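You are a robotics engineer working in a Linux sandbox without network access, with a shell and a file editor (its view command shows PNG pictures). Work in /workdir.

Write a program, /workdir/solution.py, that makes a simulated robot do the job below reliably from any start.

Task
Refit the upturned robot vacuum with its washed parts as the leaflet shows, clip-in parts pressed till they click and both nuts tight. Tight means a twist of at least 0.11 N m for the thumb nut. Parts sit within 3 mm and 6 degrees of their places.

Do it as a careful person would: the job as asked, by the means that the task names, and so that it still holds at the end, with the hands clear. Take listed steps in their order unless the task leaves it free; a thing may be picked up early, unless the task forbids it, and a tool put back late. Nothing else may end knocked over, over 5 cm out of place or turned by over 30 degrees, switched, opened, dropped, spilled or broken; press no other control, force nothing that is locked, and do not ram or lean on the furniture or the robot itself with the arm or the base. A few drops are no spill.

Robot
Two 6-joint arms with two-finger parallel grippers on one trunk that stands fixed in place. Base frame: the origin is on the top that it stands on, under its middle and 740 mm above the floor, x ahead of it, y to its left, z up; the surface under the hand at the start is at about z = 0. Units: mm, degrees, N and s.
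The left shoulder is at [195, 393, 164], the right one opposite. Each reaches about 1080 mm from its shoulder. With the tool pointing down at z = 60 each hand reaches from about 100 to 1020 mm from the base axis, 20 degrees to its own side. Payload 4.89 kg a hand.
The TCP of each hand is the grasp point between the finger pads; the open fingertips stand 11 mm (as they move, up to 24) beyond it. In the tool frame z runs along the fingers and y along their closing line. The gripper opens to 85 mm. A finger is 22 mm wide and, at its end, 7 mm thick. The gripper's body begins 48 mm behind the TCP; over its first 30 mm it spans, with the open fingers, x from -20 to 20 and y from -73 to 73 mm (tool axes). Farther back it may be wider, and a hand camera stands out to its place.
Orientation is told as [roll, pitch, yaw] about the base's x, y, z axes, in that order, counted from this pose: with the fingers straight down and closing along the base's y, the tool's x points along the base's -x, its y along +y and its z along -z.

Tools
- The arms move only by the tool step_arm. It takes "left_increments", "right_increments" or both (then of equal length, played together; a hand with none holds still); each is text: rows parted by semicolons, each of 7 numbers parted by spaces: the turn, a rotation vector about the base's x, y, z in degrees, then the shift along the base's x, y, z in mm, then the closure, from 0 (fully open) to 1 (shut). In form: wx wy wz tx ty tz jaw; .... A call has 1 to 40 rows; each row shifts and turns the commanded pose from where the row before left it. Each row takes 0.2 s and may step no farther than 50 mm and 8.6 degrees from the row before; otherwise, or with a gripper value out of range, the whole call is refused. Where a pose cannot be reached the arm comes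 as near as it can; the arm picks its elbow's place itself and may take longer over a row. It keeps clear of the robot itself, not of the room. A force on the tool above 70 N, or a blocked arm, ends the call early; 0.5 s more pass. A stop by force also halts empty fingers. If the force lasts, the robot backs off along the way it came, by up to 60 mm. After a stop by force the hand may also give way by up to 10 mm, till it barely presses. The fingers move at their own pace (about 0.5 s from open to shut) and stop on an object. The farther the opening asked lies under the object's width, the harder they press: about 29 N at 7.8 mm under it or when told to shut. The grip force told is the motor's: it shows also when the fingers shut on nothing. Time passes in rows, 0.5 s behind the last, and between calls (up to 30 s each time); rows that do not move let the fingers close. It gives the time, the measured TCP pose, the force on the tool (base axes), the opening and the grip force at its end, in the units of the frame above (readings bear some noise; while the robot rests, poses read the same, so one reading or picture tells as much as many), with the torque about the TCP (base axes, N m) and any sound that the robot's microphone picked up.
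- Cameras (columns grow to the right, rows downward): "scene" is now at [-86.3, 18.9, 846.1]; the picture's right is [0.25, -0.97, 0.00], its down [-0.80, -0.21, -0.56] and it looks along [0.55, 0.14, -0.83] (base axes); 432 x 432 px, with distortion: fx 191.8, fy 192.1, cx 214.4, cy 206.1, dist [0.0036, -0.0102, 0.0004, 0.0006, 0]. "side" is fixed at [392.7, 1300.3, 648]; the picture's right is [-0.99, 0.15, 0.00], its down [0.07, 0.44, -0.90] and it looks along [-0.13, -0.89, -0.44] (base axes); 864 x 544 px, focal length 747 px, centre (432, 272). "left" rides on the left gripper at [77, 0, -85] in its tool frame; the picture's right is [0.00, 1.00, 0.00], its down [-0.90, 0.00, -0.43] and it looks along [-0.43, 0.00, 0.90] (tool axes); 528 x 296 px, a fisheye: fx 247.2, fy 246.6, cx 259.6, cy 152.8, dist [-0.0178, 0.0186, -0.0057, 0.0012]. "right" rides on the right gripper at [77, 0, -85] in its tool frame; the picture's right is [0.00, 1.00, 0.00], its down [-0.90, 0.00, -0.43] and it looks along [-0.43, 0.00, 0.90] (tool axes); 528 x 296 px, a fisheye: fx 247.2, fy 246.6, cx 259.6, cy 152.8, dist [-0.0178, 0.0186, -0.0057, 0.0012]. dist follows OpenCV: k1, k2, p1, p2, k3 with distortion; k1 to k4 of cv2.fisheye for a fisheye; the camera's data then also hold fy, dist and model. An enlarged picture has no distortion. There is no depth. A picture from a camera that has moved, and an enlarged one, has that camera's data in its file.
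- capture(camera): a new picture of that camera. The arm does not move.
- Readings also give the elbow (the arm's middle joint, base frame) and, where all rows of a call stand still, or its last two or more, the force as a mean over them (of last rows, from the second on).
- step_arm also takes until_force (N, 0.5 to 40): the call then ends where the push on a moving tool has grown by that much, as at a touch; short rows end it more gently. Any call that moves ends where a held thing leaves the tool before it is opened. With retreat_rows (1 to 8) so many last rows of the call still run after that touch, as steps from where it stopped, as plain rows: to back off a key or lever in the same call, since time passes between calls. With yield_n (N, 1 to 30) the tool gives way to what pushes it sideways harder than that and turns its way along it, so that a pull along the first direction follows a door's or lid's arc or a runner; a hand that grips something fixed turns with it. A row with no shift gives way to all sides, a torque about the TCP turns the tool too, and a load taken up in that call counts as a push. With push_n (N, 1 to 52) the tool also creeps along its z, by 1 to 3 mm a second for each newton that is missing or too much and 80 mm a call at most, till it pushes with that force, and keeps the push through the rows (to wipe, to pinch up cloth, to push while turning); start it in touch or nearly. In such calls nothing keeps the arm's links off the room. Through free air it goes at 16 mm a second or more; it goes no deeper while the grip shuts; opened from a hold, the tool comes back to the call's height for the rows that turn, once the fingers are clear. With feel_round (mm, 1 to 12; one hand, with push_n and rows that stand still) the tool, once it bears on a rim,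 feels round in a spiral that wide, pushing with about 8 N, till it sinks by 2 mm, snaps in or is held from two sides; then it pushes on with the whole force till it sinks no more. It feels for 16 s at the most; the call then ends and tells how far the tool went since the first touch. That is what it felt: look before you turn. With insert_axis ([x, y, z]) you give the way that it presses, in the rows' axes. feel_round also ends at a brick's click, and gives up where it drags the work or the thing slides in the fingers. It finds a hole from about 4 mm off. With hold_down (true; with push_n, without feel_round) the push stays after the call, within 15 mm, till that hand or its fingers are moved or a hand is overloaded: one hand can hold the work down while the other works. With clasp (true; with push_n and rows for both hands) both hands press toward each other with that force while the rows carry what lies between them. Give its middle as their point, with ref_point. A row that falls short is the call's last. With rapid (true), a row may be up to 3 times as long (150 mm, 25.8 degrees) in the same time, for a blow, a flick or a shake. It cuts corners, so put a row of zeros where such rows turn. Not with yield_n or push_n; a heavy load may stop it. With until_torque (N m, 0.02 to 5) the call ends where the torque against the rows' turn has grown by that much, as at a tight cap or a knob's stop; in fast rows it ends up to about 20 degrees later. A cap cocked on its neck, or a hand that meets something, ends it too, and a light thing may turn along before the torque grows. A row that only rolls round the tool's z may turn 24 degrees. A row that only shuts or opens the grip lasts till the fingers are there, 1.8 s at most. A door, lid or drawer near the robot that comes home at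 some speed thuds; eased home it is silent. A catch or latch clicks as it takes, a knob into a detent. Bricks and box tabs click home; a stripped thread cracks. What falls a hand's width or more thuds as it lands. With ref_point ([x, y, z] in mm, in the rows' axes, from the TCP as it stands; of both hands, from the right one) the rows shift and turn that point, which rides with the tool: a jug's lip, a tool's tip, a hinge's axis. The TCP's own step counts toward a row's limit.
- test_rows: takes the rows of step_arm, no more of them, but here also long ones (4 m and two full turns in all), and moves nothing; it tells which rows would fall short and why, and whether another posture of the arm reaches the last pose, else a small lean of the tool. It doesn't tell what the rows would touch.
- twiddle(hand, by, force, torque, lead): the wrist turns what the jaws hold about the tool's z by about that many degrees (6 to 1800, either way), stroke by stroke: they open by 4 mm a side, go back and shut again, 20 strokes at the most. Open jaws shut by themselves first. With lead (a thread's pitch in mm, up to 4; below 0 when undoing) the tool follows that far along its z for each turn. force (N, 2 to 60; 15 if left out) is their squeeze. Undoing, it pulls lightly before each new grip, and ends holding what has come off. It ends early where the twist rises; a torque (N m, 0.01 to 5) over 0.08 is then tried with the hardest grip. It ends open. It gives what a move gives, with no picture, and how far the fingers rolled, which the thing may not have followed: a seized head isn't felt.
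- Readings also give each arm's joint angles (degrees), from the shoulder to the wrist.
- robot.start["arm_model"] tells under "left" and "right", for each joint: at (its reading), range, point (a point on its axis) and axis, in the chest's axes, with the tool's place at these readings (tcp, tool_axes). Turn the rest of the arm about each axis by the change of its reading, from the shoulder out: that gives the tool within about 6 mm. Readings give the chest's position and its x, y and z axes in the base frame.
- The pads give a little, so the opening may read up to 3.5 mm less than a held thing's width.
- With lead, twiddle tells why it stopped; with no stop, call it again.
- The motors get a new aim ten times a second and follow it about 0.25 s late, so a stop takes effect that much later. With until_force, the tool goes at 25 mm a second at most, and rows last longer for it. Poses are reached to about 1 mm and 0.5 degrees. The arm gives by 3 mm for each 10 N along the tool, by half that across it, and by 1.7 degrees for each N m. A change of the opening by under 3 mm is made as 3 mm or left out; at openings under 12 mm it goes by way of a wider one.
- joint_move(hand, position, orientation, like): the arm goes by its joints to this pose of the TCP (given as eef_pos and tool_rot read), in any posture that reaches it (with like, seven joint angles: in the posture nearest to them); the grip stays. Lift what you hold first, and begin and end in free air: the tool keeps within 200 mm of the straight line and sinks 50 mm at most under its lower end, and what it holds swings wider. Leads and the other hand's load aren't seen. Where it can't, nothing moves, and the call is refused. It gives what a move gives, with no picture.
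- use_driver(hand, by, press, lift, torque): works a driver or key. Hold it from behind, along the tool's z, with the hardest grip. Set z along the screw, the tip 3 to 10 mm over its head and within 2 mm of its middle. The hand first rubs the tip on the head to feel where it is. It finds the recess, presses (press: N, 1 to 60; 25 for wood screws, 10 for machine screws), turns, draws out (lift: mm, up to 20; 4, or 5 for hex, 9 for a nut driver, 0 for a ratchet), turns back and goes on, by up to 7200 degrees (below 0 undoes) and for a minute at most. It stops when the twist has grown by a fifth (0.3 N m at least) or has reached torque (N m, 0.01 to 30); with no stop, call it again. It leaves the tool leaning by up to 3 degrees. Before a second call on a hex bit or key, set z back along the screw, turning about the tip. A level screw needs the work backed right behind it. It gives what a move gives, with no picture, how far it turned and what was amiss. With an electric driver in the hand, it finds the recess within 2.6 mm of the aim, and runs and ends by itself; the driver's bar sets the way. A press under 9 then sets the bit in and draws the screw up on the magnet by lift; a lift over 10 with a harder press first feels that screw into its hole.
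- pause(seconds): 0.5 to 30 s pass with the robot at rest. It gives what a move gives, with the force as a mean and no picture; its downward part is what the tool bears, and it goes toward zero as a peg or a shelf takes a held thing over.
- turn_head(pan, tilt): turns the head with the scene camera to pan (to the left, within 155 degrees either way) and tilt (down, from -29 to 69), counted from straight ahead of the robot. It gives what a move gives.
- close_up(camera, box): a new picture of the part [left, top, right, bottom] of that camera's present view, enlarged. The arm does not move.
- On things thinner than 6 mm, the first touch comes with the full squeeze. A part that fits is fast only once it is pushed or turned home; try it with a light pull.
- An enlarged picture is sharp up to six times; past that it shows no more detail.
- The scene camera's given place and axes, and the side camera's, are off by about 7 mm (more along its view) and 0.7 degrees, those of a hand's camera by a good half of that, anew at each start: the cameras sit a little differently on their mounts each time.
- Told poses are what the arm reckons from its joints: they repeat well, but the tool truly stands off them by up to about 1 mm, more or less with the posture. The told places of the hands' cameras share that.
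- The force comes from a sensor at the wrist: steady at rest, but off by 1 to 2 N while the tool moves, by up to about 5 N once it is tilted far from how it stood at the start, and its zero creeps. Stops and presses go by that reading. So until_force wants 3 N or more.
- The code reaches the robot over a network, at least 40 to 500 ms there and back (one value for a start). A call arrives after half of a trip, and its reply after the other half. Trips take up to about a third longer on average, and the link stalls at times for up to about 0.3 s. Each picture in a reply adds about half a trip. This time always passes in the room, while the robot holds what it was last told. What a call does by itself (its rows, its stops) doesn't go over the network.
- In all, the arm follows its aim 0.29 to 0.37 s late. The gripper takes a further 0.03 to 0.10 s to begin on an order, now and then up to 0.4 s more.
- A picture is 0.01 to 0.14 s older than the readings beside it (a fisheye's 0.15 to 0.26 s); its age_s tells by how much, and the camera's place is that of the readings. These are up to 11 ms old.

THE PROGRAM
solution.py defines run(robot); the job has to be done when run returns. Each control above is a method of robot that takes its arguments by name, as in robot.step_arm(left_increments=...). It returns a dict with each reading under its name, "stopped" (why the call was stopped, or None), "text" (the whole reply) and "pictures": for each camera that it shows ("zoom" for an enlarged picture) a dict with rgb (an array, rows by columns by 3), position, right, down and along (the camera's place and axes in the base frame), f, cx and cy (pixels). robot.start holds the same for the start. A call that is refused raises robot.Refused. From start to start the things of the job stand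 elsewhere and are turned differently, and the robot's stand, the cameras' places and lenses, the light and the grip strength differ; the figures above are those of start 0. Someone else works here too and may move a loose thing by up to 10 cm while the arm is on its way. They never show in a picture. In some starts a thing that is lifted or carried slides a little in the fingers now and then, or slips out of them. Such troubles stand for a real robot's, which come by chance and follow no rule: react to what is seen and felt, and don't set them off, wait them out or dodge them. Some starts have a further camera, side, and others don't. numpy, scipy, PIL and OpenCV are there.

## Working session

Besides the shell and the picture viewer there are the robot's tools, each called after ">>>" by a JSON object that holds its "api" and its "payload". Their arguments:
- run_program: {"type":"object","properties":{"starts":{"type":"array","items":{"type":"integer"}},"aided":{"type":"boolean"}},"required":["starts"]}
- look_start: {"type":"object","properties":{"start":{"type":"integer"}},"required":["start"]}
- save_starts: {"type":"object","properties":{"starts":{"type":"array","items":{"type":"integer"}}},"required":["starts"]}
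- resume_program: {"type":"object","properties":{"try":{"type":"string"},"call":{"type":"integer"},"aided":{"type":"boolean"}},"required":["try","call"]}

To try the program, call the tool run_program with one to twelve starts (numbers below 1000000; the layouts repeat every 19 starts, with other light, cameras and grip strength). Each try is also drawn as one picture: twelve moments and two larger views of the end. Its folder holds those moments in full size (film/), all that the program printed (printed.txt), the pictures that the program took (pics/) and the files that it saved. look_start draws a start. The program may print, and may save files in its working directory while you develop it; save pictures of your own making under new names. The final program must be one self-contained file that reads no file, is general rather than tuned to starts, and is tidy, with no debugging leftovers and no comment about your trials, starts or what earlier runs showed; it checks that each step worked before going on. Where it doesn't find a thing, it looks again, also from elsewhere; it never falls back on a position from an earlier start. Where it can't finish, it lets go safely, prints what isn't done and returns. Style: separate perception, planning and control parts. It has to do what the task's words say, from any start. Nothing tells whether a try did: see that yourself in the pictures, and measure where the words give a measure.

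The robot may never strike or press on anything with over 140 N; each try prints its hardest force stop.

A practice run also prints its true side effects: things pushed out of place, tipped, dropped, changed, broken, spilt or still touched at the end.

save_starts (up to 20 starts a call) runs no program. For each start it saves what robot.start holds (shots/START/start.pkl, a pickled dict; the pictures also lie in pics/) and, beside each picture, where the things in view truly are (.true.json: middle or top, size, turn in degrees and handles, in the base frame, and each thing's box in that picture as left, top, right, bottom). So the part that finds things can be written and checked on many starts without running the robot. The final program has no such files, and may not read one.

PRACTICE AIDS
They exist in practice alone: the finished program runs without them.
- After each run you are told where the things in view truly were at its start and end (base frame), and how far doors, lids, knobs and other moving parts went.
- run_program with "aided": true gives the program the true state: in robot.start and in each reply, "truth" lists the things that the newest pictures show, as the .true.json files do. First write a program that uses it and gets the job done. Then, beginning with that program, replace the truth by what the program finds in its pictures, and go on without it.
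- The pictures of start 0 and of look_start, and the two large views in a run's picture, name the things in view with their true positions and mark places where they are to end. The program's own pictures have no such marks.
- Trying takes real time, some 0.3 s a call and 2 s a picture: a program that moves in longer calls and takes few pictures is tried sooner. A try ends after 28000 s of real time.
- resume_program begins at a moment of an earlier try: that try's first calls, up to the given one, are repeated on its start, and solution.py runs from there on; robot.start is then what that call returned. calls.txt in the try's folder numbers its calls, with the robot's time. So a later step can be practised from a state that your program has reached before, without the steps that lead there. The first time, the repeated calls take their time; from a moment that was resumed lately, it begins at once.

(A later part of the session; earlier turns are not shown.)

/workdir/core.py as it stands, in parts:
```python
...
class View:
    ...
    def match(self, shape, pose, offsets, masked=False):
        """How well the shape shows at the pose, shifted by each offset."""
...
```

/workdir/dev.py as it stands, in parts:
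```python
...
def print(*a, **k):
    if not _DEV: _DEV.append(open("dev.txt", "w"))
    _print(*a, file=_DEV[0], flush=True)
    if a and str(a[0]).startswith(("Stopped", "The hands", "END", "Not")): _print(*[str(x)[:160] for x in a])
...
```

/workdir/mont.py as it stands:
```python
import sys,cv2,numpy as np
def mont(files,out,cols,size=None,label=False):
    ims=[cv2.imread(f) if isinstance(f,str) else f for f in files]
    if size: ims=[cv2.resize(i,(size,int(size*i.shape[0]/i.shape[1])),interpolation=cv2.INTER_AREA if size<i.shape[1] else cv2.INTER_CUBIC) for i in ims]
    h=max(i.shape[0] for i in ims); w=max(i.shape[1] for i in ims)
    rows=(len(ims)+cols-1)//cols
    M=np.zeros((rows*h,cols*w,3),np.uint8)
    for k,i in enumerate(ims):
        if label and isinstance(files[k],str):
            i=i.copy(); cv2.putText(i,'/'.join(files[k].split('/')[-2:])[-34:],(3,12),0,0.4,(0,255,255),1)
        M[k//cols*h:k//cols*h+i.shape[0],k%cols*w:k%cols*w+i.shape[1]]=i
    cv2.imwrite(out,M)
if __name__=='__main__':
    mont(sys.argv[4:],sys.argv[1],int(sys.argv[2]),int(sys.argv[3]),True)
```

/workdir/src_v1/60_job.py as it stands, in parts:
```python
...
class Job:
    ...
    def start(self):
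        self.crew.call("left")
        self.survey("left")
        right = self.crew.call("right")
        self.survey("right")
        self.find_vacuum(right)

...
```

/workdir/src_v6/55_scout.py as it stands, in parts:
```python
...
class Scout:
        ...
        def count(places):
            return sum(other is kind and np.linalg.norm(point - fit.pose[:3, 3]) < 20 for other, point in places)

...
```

>>> {"api": "run_program", "payload": {"starts": [126,127,128,129,130,131,132,133,134,135]}}

```text
start 126: the program ran to its end; ended at 1351 s after 543 calls; force stops 0; side effects: none; picture: runs/052_start126/film.png
truly, at the start (base frame, mm): robot vacuum middle [360.0, 100.0, 46.0], turned -90.0 degrees; battery pack middle [253.0, 495.0, 28.0], turned -85.0 degrees; orange roller middle [373.0, 470.0, 18.0], turned -85.0 degrees; green roller middle [318.0, 465.0, 18.0], turned -85.0 degrees; side brush middle [480.0, 353.0, 11.0], turned -85.0 degrees; side brush middle [395.0, 346.0, 11.0], turned -85.0 degrees; dust cup middle [505.0, -150.0, 31.0], turned -90.0 degrees; foam filter middle [425.0, -125.0, 29.0], turned -90.0 degrees; pleated filter middle [425.0, -210.0, 29.0], turned -90.0 degrees; mop pad middle [248.0, -165.0, 10.0], turned -90.0 degrees; mop pad middle [248.0, -255.0, 10.0], turned -90.0 degrees; battery cover middle [196.0, 486.0, 12.0], turned -85.0 degrees; drive module middle [228.0, 398.0, 30.0], turned -85.0 degrees; drive module middle [233.0, 332.0, 30.0], turned -85.0 degrees; castor middle [335.0, -210.0, 24.0], turned -90.0 degrees; roller guard middle [455.0, 476.0, 11.0], turned -85.0 degrees
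truly, at the end (base frame, mm): robot vacuum middle [360.0, 100.0, 46.0], turned -90.0 degrees; battery pack middle [438.0, 99.0, 48.0], turned -90.0 degrees; orange roller middle [381.0, 100.0, 63.0], turned -90.0 degrees; green roller middle [339.0, 101.0, 63.0], turned -90.0 degrees; side brush middle [456.0, 188.0, 73.0], turned -90.0 degrees; side brush middle [455.0, 11.0, 73.0], turned -90.0 degrees; dust cup middle [266.0, 101.0, 51.0], turned -91.0 degrees; foam filter middle [266.0, 126.0, 53.0], turned 89.0 degrees; pleated filter middle [266.0, 74.0, 53.0], turned -91.0 degrees; mop pad middle [280.0, 2.0, 81.0], turned -9.0 degrees; mop pad middle [281.0, 197.0, 81.0], turned 0.0 degrees; battery cover middle [438.0, 99.0, 70.0], turned 90.0 degrees; drive module middle [360.0, 212.0, 66.0], turned -90.0 degrees; drive module middle [359.0, -12.0, 66.0], turned -91.0 degrees; castor middle [487.0, 99.0, 70.0], turned -90.0 degrees; roller guard middle [360.0, 100.0, 69.0], turned -90.0 degrees

start 127: the program ran to its end; ended at 1326 s after 510 calls; force stops 0; side effects: none; picture: runs/052_start127/film.png
truly, at the start (base frame, mm): robot vacuum middle [351.0, 3.0, 46.0], turned -90.0 degrees; battery pack middle [272.0, 409.0, 28.0], turned -90.0 degrees; orange roller middle [389.0, 375.0, 18.0], turned -90.0 degrees; green roller middle [334.0, 375.0, 18.0], turned -90.0 degrees; side brush middle [488.0, 251.0, 11.0], turned -90.0 degrees; side brush middle [403.0, 250.0, 11.0], turned -90.0 degrees; dust cup middle [484.0, -279.0, 31.0], turned -91.0 degrees; foam filter middle [404.0, -253.0, 29.0], turned -91.0 degrees; pleated filter middle [402.0, -338.0, 29.0], turned -91.0 degrees; mop pad middle [226.0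, -289.0, 10.0], turned -91.0 degrees; mop pad middle [224.0, -379.0, 10.0], turned -91.0 degrees; battery cover middle [214.0, 404.0, 12.0], turned -90.0 degrees; drive module middle [240.0, 314.0, 30.0], turned -90.0 degrees; drive module middle [240.0, 248.0, 30.0], turned -90.0 degrees; castor middle [312.0, -336.0, 24.0], turned -91.0 degrees; roller guard middle [472.0, 375.0, 11.0], turned -90.0 degrees
truly, at the end (base frame, mm): robot vacuum middle [350.0, 3.0, 46.0], turned -90.0 degrees; battery pack middle [429.0, 3.0, 48.0], turned -90.0 degrees; orange roller middle [372.0, 3.0, 63.0], turned -90.0 degrees; green roller middle [330.0, 2.0, 63.0], turned -90.0 degrees; side brush middle [448.0, -86.0, 73.0], turned -90.0 degrees; side brush middle [447.0, 92.0, 73.0], turned -89.0 degrees; dust cup middle [257.0, 3.0, 51.0], turned -90.0 degrees; foam filter middle [256.0, 28.0, 53.0], turned 90.0 degrees; pleated filter middle [257.0, -23.0, 53.0], turned 90.0 degrees; mop pad middle [272.0, -94.0, 81.0], turned 179.0 degrees; mop pad middle [271.0, 100.0, 81.0], turned -151.0 degrees; battery cover middle [428.0, 3.0, 70.0], turned -90.0 degrees; drive module middle [350.0, 115.0, 66.0], turned -90.0 degrees; drive module middle [351.0, -109.0, 66.0], turned -90.0 degrees; castor middle [477.0, 3.0, 70.0], turned -91.0 degrees; roller guard middle [350.0, 3.0, 69.0], turned -90.0 degrees

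start 128: the program ran to its end; ended at 1289 s after 550 calls; force stops 0; side effects: none; picture: runs/052_start128/film.png
truly, at the start (base frame, mm): robot vacuum middle [360.0, 0.0, 46.0], turned -90.0 degrees; battery pack middle [271.0, 396.0, 28.0], turned -89.0 degrees; orange roller middle [389.0, 364.0, 18.0], turned -89.0 degrees; green roller middle [334.0, 363.0, 18.0], turned -89.0 degrees; side brush middle [489.0, 241.0, 11.0], turned -89.0 degrees; side brush middle [404.0, 239.0, 11.0], turned -89.0 degrees; dust cup middle [488.0, -258.0, 31.0], turned -89.0 degrees; foam filter middle [408.0, -234.0, 29.0], turned -89.0 degrees; pleated filter middle [409.0, -319.0, 29.0], turned -89.0 degrees; mop pad middle [232.0, -276.0, 10.0], turned -89.0 degrees; mop pad middle [233.0, -366.0, 10.0], turned -89.0 degrees; battery cover middle [213.0, 390.0, 12.0], turned -89.0 degrees; drive module middle [240.0, 301.0, 30.0], turned -89.0 degrees; drive module middle [241.0, 235.0, 30.0], turned -89.0 degrees; castor middle [319.0, -320.0, 24.0], turned -89.0 degrees; roller guard middle [472.0, 365.0, 11.0], turned -89.0 degrees
truly, at the end (base frame, mm): robot vacuum middle [359.0, 0.0, 46.0], turned -90.0 degrees; battery pack middle [437.0, -1.0, 48.0], turned 89.0 degrees; orange roller middle [382.0, 0.0, 63.0], turned 90.0 degrees; green roller middle [337.0, 1.0, 63.0], turned -90.0 degrees; side brush middle [456.0, -90.0, 73.0], turned -91.0 degrees; side brush middle [457.0, 89.0, 73.0], turned -90.0 degrees; dust cup middle [266.0, 0.0, 51.0], turned -91.0 degrees; foam filter middle [265.0, 27.0, 53.0], turned 90.0 degrees; pleated filter middle [265.0, -25.0, 53.0], turned 89.0 degrees; mop pad middle [280.0,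 -97.0, 81.0], turned 0.0 degrees; mop pad middle [282.0, 97.0, 81.0], turned 0.0 degrees; battery cover middle [437.0, -1.0, 70.0], turned -90.0 degrees; drive module middle [360.0, 112.0, 66.0], turned -91.0 degrees; drive module middle [359.0, -112.0, 66.0], turned -90.0 degrees; castor middle [486.0, -1.0, 70.0], turned -90.0 degrees; roller guard middle [359.0, 0.0, 69.0], turned -90.0 degrees

start 129: the program ran to its end; ended at 1361 s after 556 calls; force stops 0; side effects: none; picture: runs/052_start129/film.png
truly, at the start (base frame, mm): robot vacuum middle [360.0, 50.0, 46.0], turned -90.0 degrees; battery pack middle [256.0, 446.0, 28.0], turned -84.0 degrees; orange roller middle [376.0, 422.0, 18.0], turned -84.0 degrees; green roller middle [321.0, 417.0, 18.0], turned -84.0 degrees; side brush middle [485.0, 308.0, 11.0], turned -84.0 degrees; side brush middle [401.0, 299.0, 11.0], turned -84.0 degrees; dust cup middle [485.0, -222.0, 31.0], turned -88.0 degrees; foam filter middle [404.0, -200.0, 29.0], turned -88.0 degrees; pleated filter middle [407.0, -285.0, 29.0], turned -88.0 degrees; mop pad middle [229.0, -245.0, 10.0], turned -88.0 degrees; mop pad middle [231.0, -335.0, 10.0], turned -88.0 degrees; battery cover middle [199.0, 435.0, 12.0], turned -84.0 degrees; drive module middle [233.0, 348.0, 30.0], turned -84.0 degrees; drive module middle [239.0, 282.0, 30.0], turned -84.0 degrees; castor middle [317.0, -287.0, 24.0], turned -88.0 degrees; roller guard middle [458.0, 431.0, 11.0], turned -84.0 degrees
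truly, at the end (base frame, mm): robot vacuum middle [360.0, 50.0, 46.0], turned -90.0 degrees; battery pack middle [438.0, 49.0, 48.0], turned 90.0 degrees; orange roller middle [380.0, 51.0, 63.0], turned -90.0 degrees; green roller middle [339.0, 51.0, 63.0], turned -89.0 degrees; side brush middle [456.0, -39.0, 73.0], turned -90.0 degrees; side brush middle [457.0, 139.0, 73.0], turned -89.0 degrees; dust cup middle [266.0, 51.0, 51.0], turned -90.0 degrees; foam filter middle [267.0, 76.0, 53.0], turned -90.0 degrees; pleated filter middle [266.0, 24.0, 53.0], turned -90.0 degrees; mop pad middle [281.0, 147.0, 81.0], turned 2.0 degrees; mop pad middle [281.0, -47.0, 81.0], turned 2.0 degrees; battery cover middle [438.0, 50.0, 70.0], turned 90.0 degrees; drive module middle [360.0, 162.0, 66.0], turned -90.0 degrees; drive module middle [360.0, -62.0, 66.0], turned -90.0 degrees; castor middle [487.0, 50.0, 70.0], turned -88.0 degrees; roller guard middle [360.0, 50.0, 69.0], turned -90.0 degrees

start 130: the program ran to its end; ended at 1401 s after 566 calls; force stops 0; side effects: none; picture: runs/052_start130/film.png
truly, at the start (base frame, mm): robot vacuum middle [360.0, 0.0, 46.0], turned -90.0 degrees; battery pack middle [265.0, 399.0, 28.0], turned -86.0 degrees; orange roller middle [385.0, 373.0, 18.0], turned -86.0 degrees; green roller middle [330.0, 369.0, 18.0], turned -86.0 degrees; side brush middle [492.0, 256.0, 11.0], turned -86.0 degrees; side brush middle [407.0, 249.0, 11.0], turned -86.0 degrees; dust cup middle [492.0, -268.0, 31.0], turned -91.0 degrees; foam filter middle [413.0, -242.0, 29.0], turned -91.0 degrees; pleated filter middle [411.0, -327.0, 29.0], turned -91.0 degrees; mop pad middle [235.0, -278.0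, 10.0], turned -91.0 degrees; mop pad middle [234.0, -368.0, 10.0], turned -91.0 degrees; battery cover middle [208.0, 389.0, 12.0], turned -86.0 degrees; drive module middle [240.0, 301.0, 30.0], turned -86.0 degrees; drive module middle [245.0, 236.0, 30.0], turned -86.0 degrees; castor middle [321.0, -325.0, 24.0], turned -91.0 degrees; roller guard middle [467.0, 379.0, 11.0], turned -86.0 degrees
truly, at the end (base frame, mm): robot vacuum middle [359.0, 0.0, 46.0], turned -90.0 degrees; battery pack middle [438.0, -1.0, 48.0], turned 90.0 degrees; orange roller middle [381.0, 0.0, 63.0], turned 90.0 degrees; green roller middle [339.0, 1.0, 63.0], turned 90.0 degrees; side brush middle [456.0, -89.0, 73.0], turned -89.0 degrees; side brush middle [456.0, 89.0, 73.0], turned -90.0 degrees; dust cup middle [266.0, 0.0, 51.0], turned -90.0 degrees; foam filter middle [266.0, 26.0, 53.0], turned -91.0 degrees; pleated filter middle [265.0, -26.0, 53.0], turned -90.0 degrees; mop pad middle [280.0, -98.0, 81.0], turned -10.0 degrees; mop pad middle [281.0, 97.0, 81.0], turned -1.0 degrees; battery cover middle [437.0, 0.0, 70.0], turned -90.0 degrees; drive module middle [359.0, -112.0, 66.0], turned -90.0 degrees; drive module middle [360.0, 112.0, 66.0], turned -90.0 degrees; castor middle [486.0, -1.0, 70.0], turned -92.0 degrees; roller guard middle [359.0, 0.0, 69.0], turned -90.0 degrees

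start 131: the program ran to its end; ended at 1279 s after 493 calls; force stops 0; side effects: none; picture: runs/052_start131/film.png
truly, at the start (base frame, mm): robot vacuum middle [355.0, -3.0, 46.0], turned -90.0 degrees; battery pack middle [273.0, 399.0, 28.0], turned -93.0 degrees; orange roller middle [388.0, 358.0, 18.0], turned -93.0 degrees; green roller middle [333.0, 361.0, 18.0], turned -93.0 degrees; side brush middle [479.0, 228.0, 11.0], turned -93.0 degrees; side brush middle [394.0, 232.0, 11.0], turned -93.0 degrees; dust cup middle [482.0, -255.0, 31.0], turned -90.0 degrees; foam filter middle [402.0, -229.0, 29.0], turned -90.0 degrees; pleated filter middle [402.0, -314.0, 29.0], turned -90.0 degrees; mop pad middle [225.0, -268.0, 10.0], turned -90.0 degrees; mop pad middle [224.0, -358.0, 10.0], turned -90.0 degrees; battery cover middle [215.0, 397.0, 12.0], turned -93.0 degrees; drive module middle [235.0, 305.0, 30.0], turned -93.0 degrees; drive module middle [232.0, 240.0, 30.0], turned -93.0 degrees; castor middle [312.0, -314.0, 24.0], turned -90.0 degrees; roller guard middle [471.0, 354.0, 11.0], turned -93.0 degrees
truly, at the end (base frame, mm): robot vacuum middle [354.0, -4.0, 46.0], turned -90.0 degrees; battery pack middle [432.0, -4.0, 48.0], turned -90.0 degrees; orange roller middle [376.0, -3.0, 63.0], turned 90.0 degrees; green roller middle [333.0, -3.0, 63.0], turned -90.0 degrees; side brush middle [450.0, -92.0, 73.0], turned -89.0 degrees; side brush middle [451.0, 85.0, 73.0], turned -90.0 degrees; dust cup middle [261.0, -3.0, 51.0], turned -90.0 degrees; foam filter middle [261.0, 23.0, 53.0], turned -91.0 degrees; pleated filter middle [261.0, -28.0, 53.0], turned 91.0 degrees; mop pad middle [276.0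, -100.0, 81.0], turned -1.0 degrees; mop pad middle [276.0, 94.0, 81.0], turned -1.0 degrees; battery cover middle [432.0, -4.0, 70.0], turned 90.0 degrees; drive module middle [355.0, 108.0, 66.0], turned -90.0 degrees; drive module middle [354.0, -116.0, 66.0], turned -90.0 degrees; castor middle [481.0, -4.0, 70.0], turned -91.0 degrees; roller guard middle [354.0, -4.0, 69.0], turned -90.0 degrees

start 132: the program ran to its end; ended at 1387 s after 546 calls; force stops 0; side effects: none; picture: runs/052_start132/film.png
truly, at the start (base frame, mm): robot vacuum middle [306.0, 150.0, 46.0], turned -90.0 degrees; battery pack middle [238.0, 535.0, 28.0], turned -90.0 degrees; orange roller middle [355.0, 500.0, 18.0], turned -90.0 degrees; green roller middle [300.0, 500.0, 18.0], turned -90.0 degrees; side brush middle [453.0, 375.0, 11.0], turned -90.0 degrees; side brush middle [368.0, 375.0, 11.0], turned -90.0 degrees; dust cup middle [446.0, -129.0, 31.0], turned -92.0 degrees; foam filter middle [367.0, -102.0, 29.0], turned -92.0 degrees; pleated filter middle [365.0, -187.0, 29.0], turned -92.0 degrees; mop pad middle [189.0, -137.0, 10.0], turned -92.0 degrees; mop pad middle [186.0, -227.0, 10.0], turned -92.0 degrees; battery cover middle [180.0, 530.0, 12.0], turned -90.0 degrees; drive module middle [205.0, 440.0, 30.0], turned -90.0 degrees; drive module middle [205.0, 374.0, 30.0], turned -90.0 degrees; castor middle [275.0, -184.0, 24.0], turned -92.0 degrees; roller guard middle [438.0, 500.0, 11.0], turned -90.0 degrees
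truly, at the end (base frame, mm): robot vacuum middle [305.0, 149.0, 46.0], turned -91.0 degrees; battery pack middle [382.0, 148.0, 48.0], turned 89.0 degrees; orange roller middle [326.0, 148.0, 63.0], turned -90.0 degrees; green roller middle [284.0, 149.0, 63.0], turned 89.0 degrees; side brush middle [400.0, 59.0, 73.0], turned -91.0 degrees; side brush middle [402.0, 237.0, 73.0], turned -91.0 degrees; dust cup middle [211.0, 150.0, 51.0], turned -91.0 degrees; foam filter middle [212.0, 176.0, 53.0], turned -91.0 degrees; pleated filter middle [211.0, 124.0, 53.0], turned -91.0 degrees; mop pad middle [224.0, 53.0, 81.0], turned -2.0 degrees; mop pad middle [227.0, 247.0, 81.0], turned -3.0 degrees; battery cover middle [383.0, 148.0, 70.0], turned 89.0 degrees; drive module middle [307.0, 261.0, 66.0], turned -91.0 degrees; drive module middle [304.0, 37.0, 66.0], turned -90.0 degrees; castor middle [432.0, 148.0, 70.0], turned -93.0 degrees; roller guard middle [305.0, 149.0, 69.0], turned -90.0 degrees

start 133: the program ran to its end; ended at 1310 s after 535 calls; force stops 0; side effects: none; picture: runs/052_start133/film.png
truly, at the start (base frame, mm): robot vacuum middle [360.0, 100.0, 46.0], turned -90.0 degrees; battery pack middle [282.0, 527.0, 28.0], turned -99.0 degrees; orange roller middle [392.0, 474.0, 18.0], turned -99.0 degrees; green roller middle [337.0, 483.0, 18.0], turned -99.0 degrees; side brush middle [468.0, 335.0, 11.0], turned -99.0 degrees; side brush middle [384.0, 349.0, 11.0], turned -99.0 degrees; dust cup middle [485.0, -176.0, 31.0], turned -94.0 degrees; foam filter middle [407.0, -146.0, 29.0], turned -94.0 degrees; pleated filter middle [401.0, -231.0, 29.0], turned -94.0 degrees; mop pad middle [227.0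, -175.0, 10.0], turned -94.0 degrees; mop pad middle [222.0, -265.0, 10.0], turned -94.0 degrees; battery cover middle [224.0, 531.0, 12.0], turned -99.0 degrees; drive module middle [234.0, 438.0, 30.0], turned -99.0 degrees; drive module middle [223.0, 373.0, 30.0], turned -99.0 degrees; castor middle [312.0, -226.0, 24.0], turned -94.0 degrees; roller guard middle [473.0, 461.0, 11.0], turned -99.0 degrees
truly, at the end (base frame, mm): robot vacuum middle [360.0, 100.0, 46.0], turned -90.0 degrees; battery pack middle [438.0, 101.0, 48.0], turned 90.0 degrees; orange roller middle [381.0, 101.0, 63.0], turned -90.0 degrees; green roller middle [339.0, 101.0, 63.0], turned -90.0 degrees; side brush middle [456.0, 190.0, 73.0], turned -90.0 degrees; side brush middle [456.0, 12.0, 73.0], turned -90.0 degrees; dust cup middle [266.0, 101.0, 51.0], turned -90.0 degrees; foam filter middle [266.0, 126.0, 53.0], turned -90.0 degrees; pleated filter middle [266.0, 74.0, 53.0], turned -90.0 degrees; mop pad middle [281.0, 4.0, 81.0], turned -4.0 degrees; mop pad middle [280.0, 198.0, 81.0], turned -4.0 degrees; battery cover middle [438.0, 100.0, 70.0], turned 90.0 degrees; drive module middle [360.0, -12.0, 66.0], turned -90.0 degrees; drive module middle [360.0, 212.0, 66.0], turned -90.0 degrees; castor middle [487.0, 100.0, 70.0], turned -94.0 degrees; roller guard middle [360.0, 100.0, 69.0], turned -90.0 degrees

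start 134: the program ran to its end; ended at 1277 s after 528 calls; force stops 0; side effects: none; picture: runs/052_start134/film.png
truly, at the start (base frame, mm): robot vacuum middle [360.0, 100.0, 46.0], turned -90.0 degrees; battery pack middle [262.0, 490.0, 28.0], turned -87.0 degrees; orange roller middle [381.0, 460.0, 18.0], turned -87.0 degrees; green roller middle [326.0, 457.0, 18.0], turned -87.0 degrees; side brush middle [484.0, 339.0, 11.0], turned -87.0 degrees; side brush middle [399.0, 336.0, 11.0], turned -87.0 degrees; dust cup middle [503.0, -156.0, 31.0], turned -90.0 degrees; foam filter middle [423.0, -131.0, 29.0], turned -90.0 degrees; pleated filter middle [424.0, -216.0, 29.0], turned -90.0 degrees; mop pad middle [246.0, -173.0, 10.0], turned -90.0 degrees; mop pad middle [247.0, -263.0, 10.0], turned -90.0 degrees; battery cover middle [204.0, 482.0, 12.0], turned -87.0 degrees; drive module middle [233.0, 393.0, 30.0], turned -87.0 degrees; drive module middle [236.0, 327.0, 30.0], turned -87.0 degrees; castor middle [334.0, -217.0, 24.0], turned -90.0 degrees; roller guard middle [464.0, 464.0, 11.0], turned -87.0 degrees
truly, at the end (base frame, mm): robot vacuum middle [359.0, 100.0, 46.0], turned -90.0 degrees; battery pack middle [438.0, 98.0, 48.0], turned 90.0 degrees; orange roller middle [381.0, 100.0, 63.0], turned 89.0 degrees; green roller middle [339.0, 100.0, 63.0], turned -90.0 degrees; side brush middle [457.0, 188.0, 73.0], turned -91.0 degrees; side brush middle [455.0, 10.0, 73.0], turned -90.0 degrees; dust cup middle [265.0, 101.0, 51.0], turned -90.0 degrees; foam filter middle [265.0, 126.0, 53.0], turned 89.0 degrees; pleated filter middle [265.0, 74.0, 53.0], turned 90.0 degrees; mop pad middle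 [279.0, 3.0, 81.0], turned 0.0 degrees; mop pad middle [281.0, 198.0, 81.0], turned 0.0 degrees; battery cover middle [437.0, 99.0, 70.0], turned 89.0 degrees; drive module middle [360.0, 212.0, 66.0], turned -91.0 degrees; drive module middle [358.0, -12.0, 66.0], turned -90.0 degrees; castor middle [486.0, 99.0, 70.0], turned -90.0 degrees; roller guard middle [359.0, 100.0, 69.0], turned -91.0 degrees

start 135: the program ran to its end; ended at 1502 s after 565 calls; force stops 0; side effects: none; picture: runs/052_start135/film.png
truly, at the start (base frame, mm): robot vacuum middle [360.0, 150.0, 46.0], turned -90.0 degrees; battery pack middle [273.0, 540.0, 28.0], turned -87.0 degrees; orange roller middle [391.0, 510.0, 18.0], turned -87.0 degrees; green roller middle [336.0, 508.0, 18.0], turned -87.0 degrees; side brush middle [494.0, 390.0, 11.0], turned -87.0 degrees; side brush middle [409.0, 386.0, 11.0], turned -87.0 degrees; dust cup middle [500.0, -130.0, 31.0], turned -93.0 degrees; foam filter middle [421.0, -102.0, 29.0], turned -93.0 degrees; pleated filter middle [418.0, -187.0, 29.0], turned -93.0 degrees; mop pad middle [243.0, -134.0, 10.0], turned -93.0 degrees; mop pad middle [239.0, -224.0, 10.0], turned -93.0 degrees; battery cover middle [215.0, 533.0, 12.0], turned -87.0 degrees; drive module middle [244.0, 444.0, 30.0], turned -87.0 degrees; drive module middle [247.0, 378.0, 30.0], turned -87.0 degrees; castor middle [328.0, -183.0, 24.0], turned -93.0 degrees; roller guard middle [474.0, 514.0, 11.0], turned -87.0 degrees
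truly, at the end (base frame, mm): robot vacuum middle [360.0, 150.0, 46.0], turned -90.0 degrees; battery pack middle [438.0, 149.0, 48.0], turned -90.0 degrees; orange roller middle [380.0, 150.0, 63.0], turned -90.0 degrees; green roller middle [339.0, 150.0, 63.0], turned -90.0 degrees; side brush middle [456.0, 60.0, 73.0], turned -91.0 degrees; side brush middle [457.0, 239.0, 73.0], turned -90.0 degrees; dust cup middle [266.0, 150.0, 51.0], turned -90.0 degrees; foam filter middle [266.0, 176.0, 53.0], turned -90.0 degrees; pleated filter middle [266.0, 124.0, 53.0], turned -90.0 degrees; mop pad middle [282.0, 248.0, 81.0], turned -3.0 degrees; mop pad middle [280.0, 53.0, 81.0], turned -11.0 degrees; battery cover middle [438.0, 149.0, 70.0], turned 90.0 degrees; drive module middle [360.0, 262.0, 66.0], turned -90.0 degrees; drive module middle [359.0, 38.0, 66.0], turned -90.0 degrees; castor middle [487.0, 149.0, 70.0], turned -93.0 degrees; roller guard middle [360.0, 150.0, 69.0], turned -90.0 degrees
```

```bash
cd /workdir && md5sum solution.py solution_v10.py runs/052_start126/solution.py && cat runs/052_start*/printed.txt | wc -c && python3 - <<'E'
import glob,cv2,os,numpy as np
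from mont import mont
ims=[]
for s in range(126,136):
    im=cv2.imread(f'runs/052_start{s}/film/'+sorted(os.listdir(f'runs/052_start{s}/film'))[-1])
    h,w=im.shape[:2]
    c=cv2.resize(im[int(.3*h):int(.68*h),int(.22*w):int(.78*w)],(480,326),interpolation=cv2.INTER_CUBIC)
    cv2.putText(c,str(s),(4,18),0,.6,(0,255,255),2); ims.append(c)
mont(ims,'m.png',4)
ims=[]
for s in range(126,136):
    f=sorted(glob.glob(f'runs/052_start{s}/pics/*_zoom.png'),key=lambda f:int(os.path.basename(f).split('_')[0]))
    for k in (-2,):
        c=cv2.resize(cv2.imread(f[k]),(380,380)); cv2.putText(c,str(s),(4,18),0,.6,(0,255,255),2); ims.append(c)
mont(ims,'m2.png',5)
E
```

```text
667a98a4583e316ec7c33075ab3f8cf0  solution.py
667a98a4583e316ec7c33075ab3f8cf0  solution_v10.py
667a98a4583e316ec7c33075ab3f8cf0  runs/052_start126/solution.py
0
```

View /workdir/m.png

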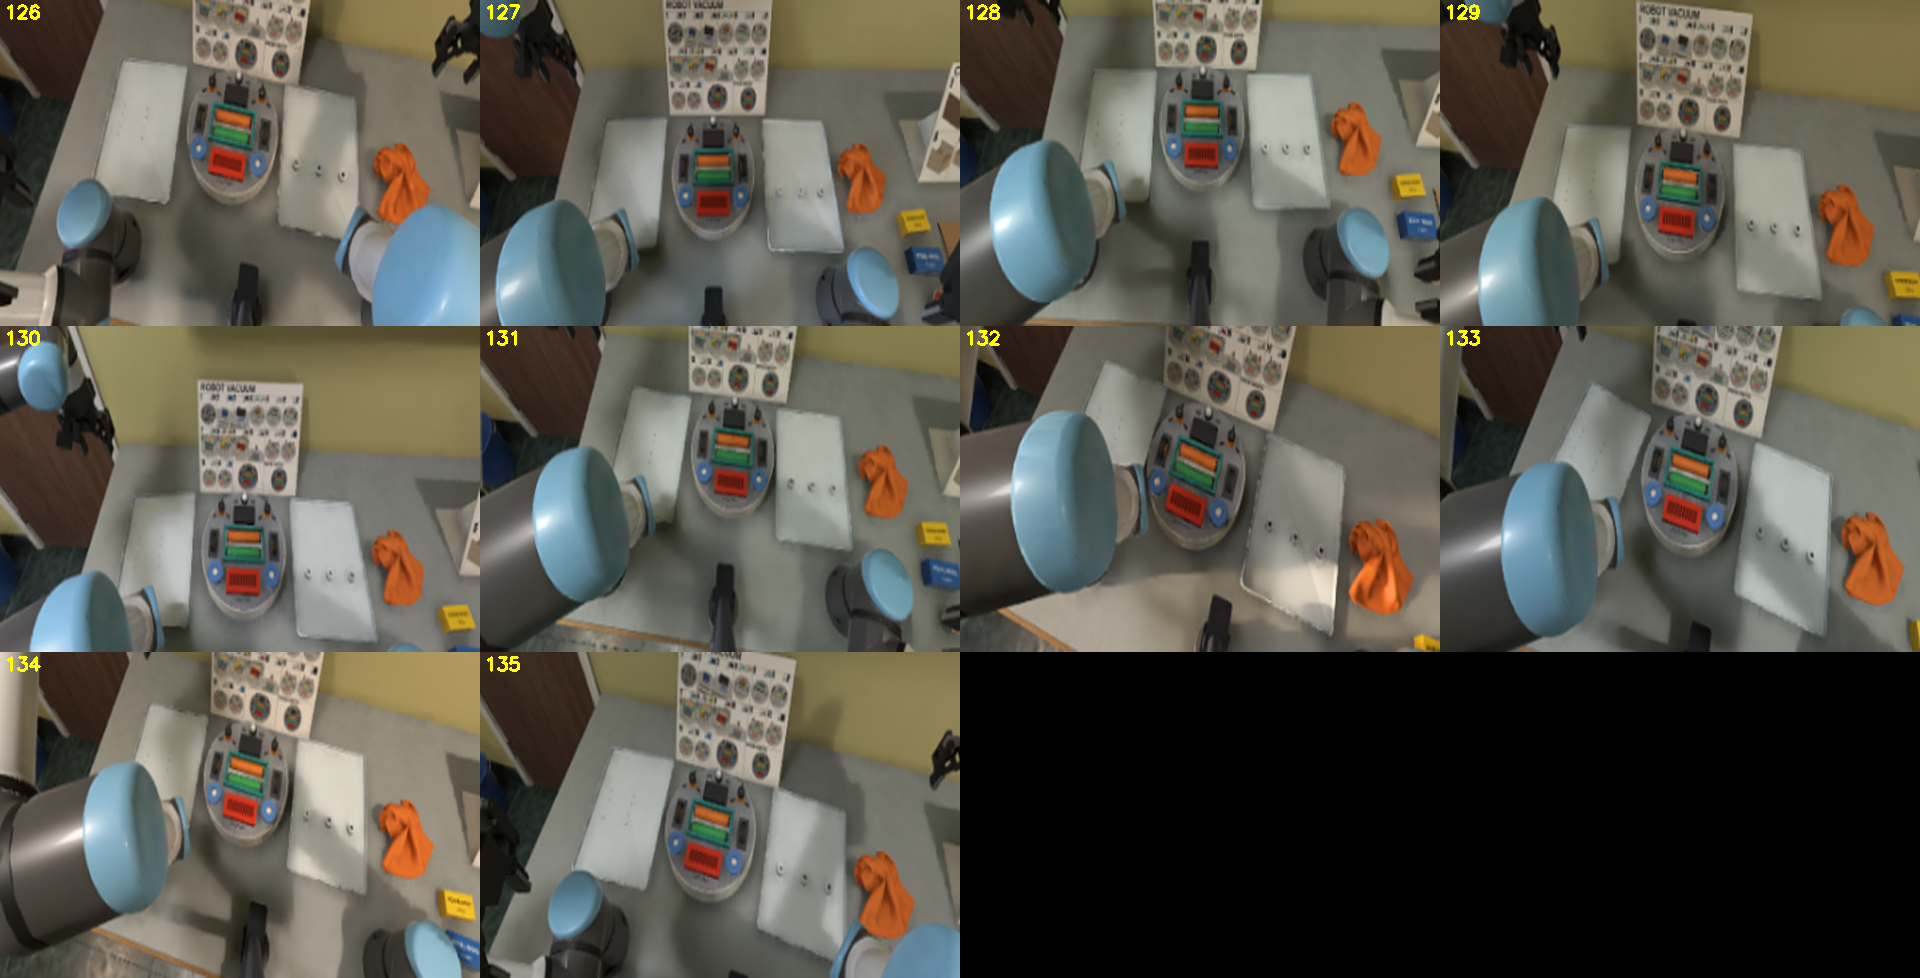

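View /workdir/m2.png

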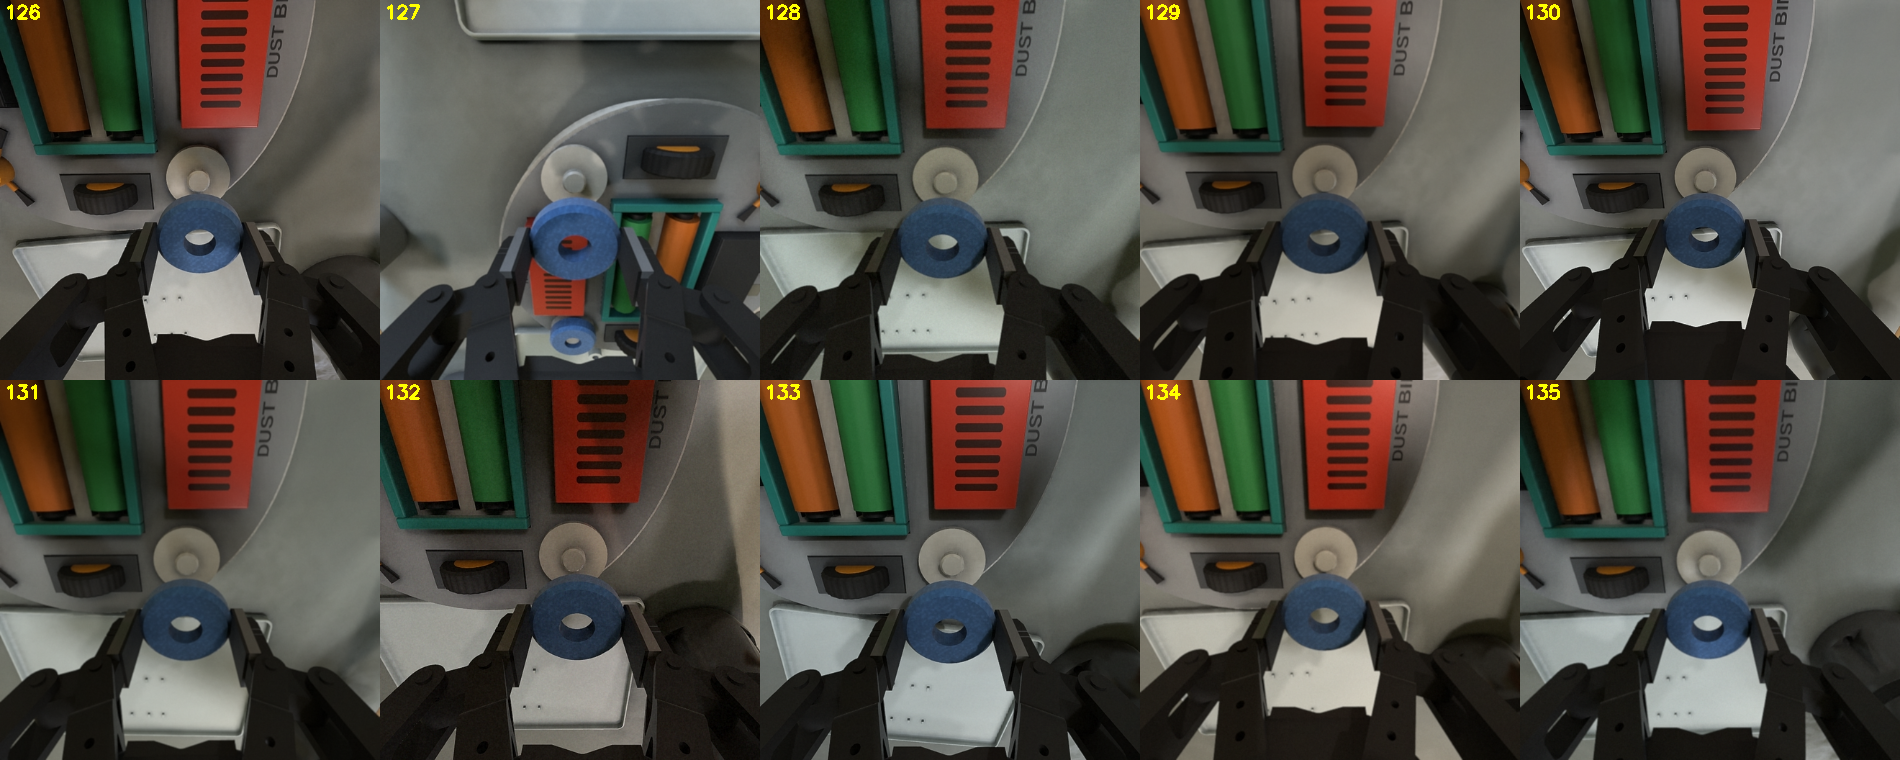

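```bash
cd /workdir && python3 - <<'E'
import glob,os,re,cv2
from mont import mont
for s in range(126,136):
    calls=[l.split() for l in open(f'runs/052_start{s}/calls.txt') if l[0].isdigit()]
    t=''.join({'step_arm':'s','close_up':'c','test_rows':'t','twiddle':'w'}.get(c[-1],'?') for c in calls)
    grips=[m.start() for m in re.finditer('ctss+cs',t)]
    grips=[g for g in grips if re.match('ctss+cst',t[g:]) or re.match('ctss+css+t',t[g:])]
    print(s,len(calls),'grips',len(grips),'zooms',t.count('c'),'twiddles',t.count('w'),'hover looks',len(re.findall('scc',t)))
E
python3 - <<'E'
import glob,os,cv2
from mont import mont
for s in (130,135):
    f=sorted(glob.glob(f'runs/052_start{s}/pics/*_zoom.png'),key=lambda f:int(os.path.basename(f).split('_')[0]))
    mont([cv2.resize(cv2.imread(x),(125,125),interpolation=cv2.INTER_AREA) for x in f],f'z{s}.png',15)
E
```

```text
126 543 grips 20 zooms 105 twiddles 6 hover looks 20
127 510 grips 20 zooms 103 twiddles 6 hover looks 20
128 550 grips 21 zooms 114 twiddles 6 hover looks 24
129 556 grips 22 zooms 113 twiddles 6 hover looks 22
130 566 grips 22 zooms 117 twiddles 6 hover looks 22
131 493 grips 20 zooms 103 twiddles 6 hover looks 20
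132 546 grips 20 zooms 106 twiddles 6 hover looks 21
133 535 grips 20 zooms 106 twiddles 6 hover looks 21
134 528 grips 20 zooms 104 twiddles 6 hover looks 20
135 565 grips 22 zooms 116 twiddles 6 hover looks 23
```

```bash
cd /workdir && python3 - <<'E'
import glob,os,cv2
from mont import mont
for s in (128,129,130,135):
    f=sorted(glob.glob(f'runs/052_start{s}/pics/*_zoom.png'),key=lambda f:int(os.path.basename(f).split('_')[0]))
    mont([cv2.resize(cv2.imread(x),(125,125),interpolation=cv2.INTER_AREA) for x in f[8:]],f'z{s}.png',15)
E
```

```text
(no output)
```

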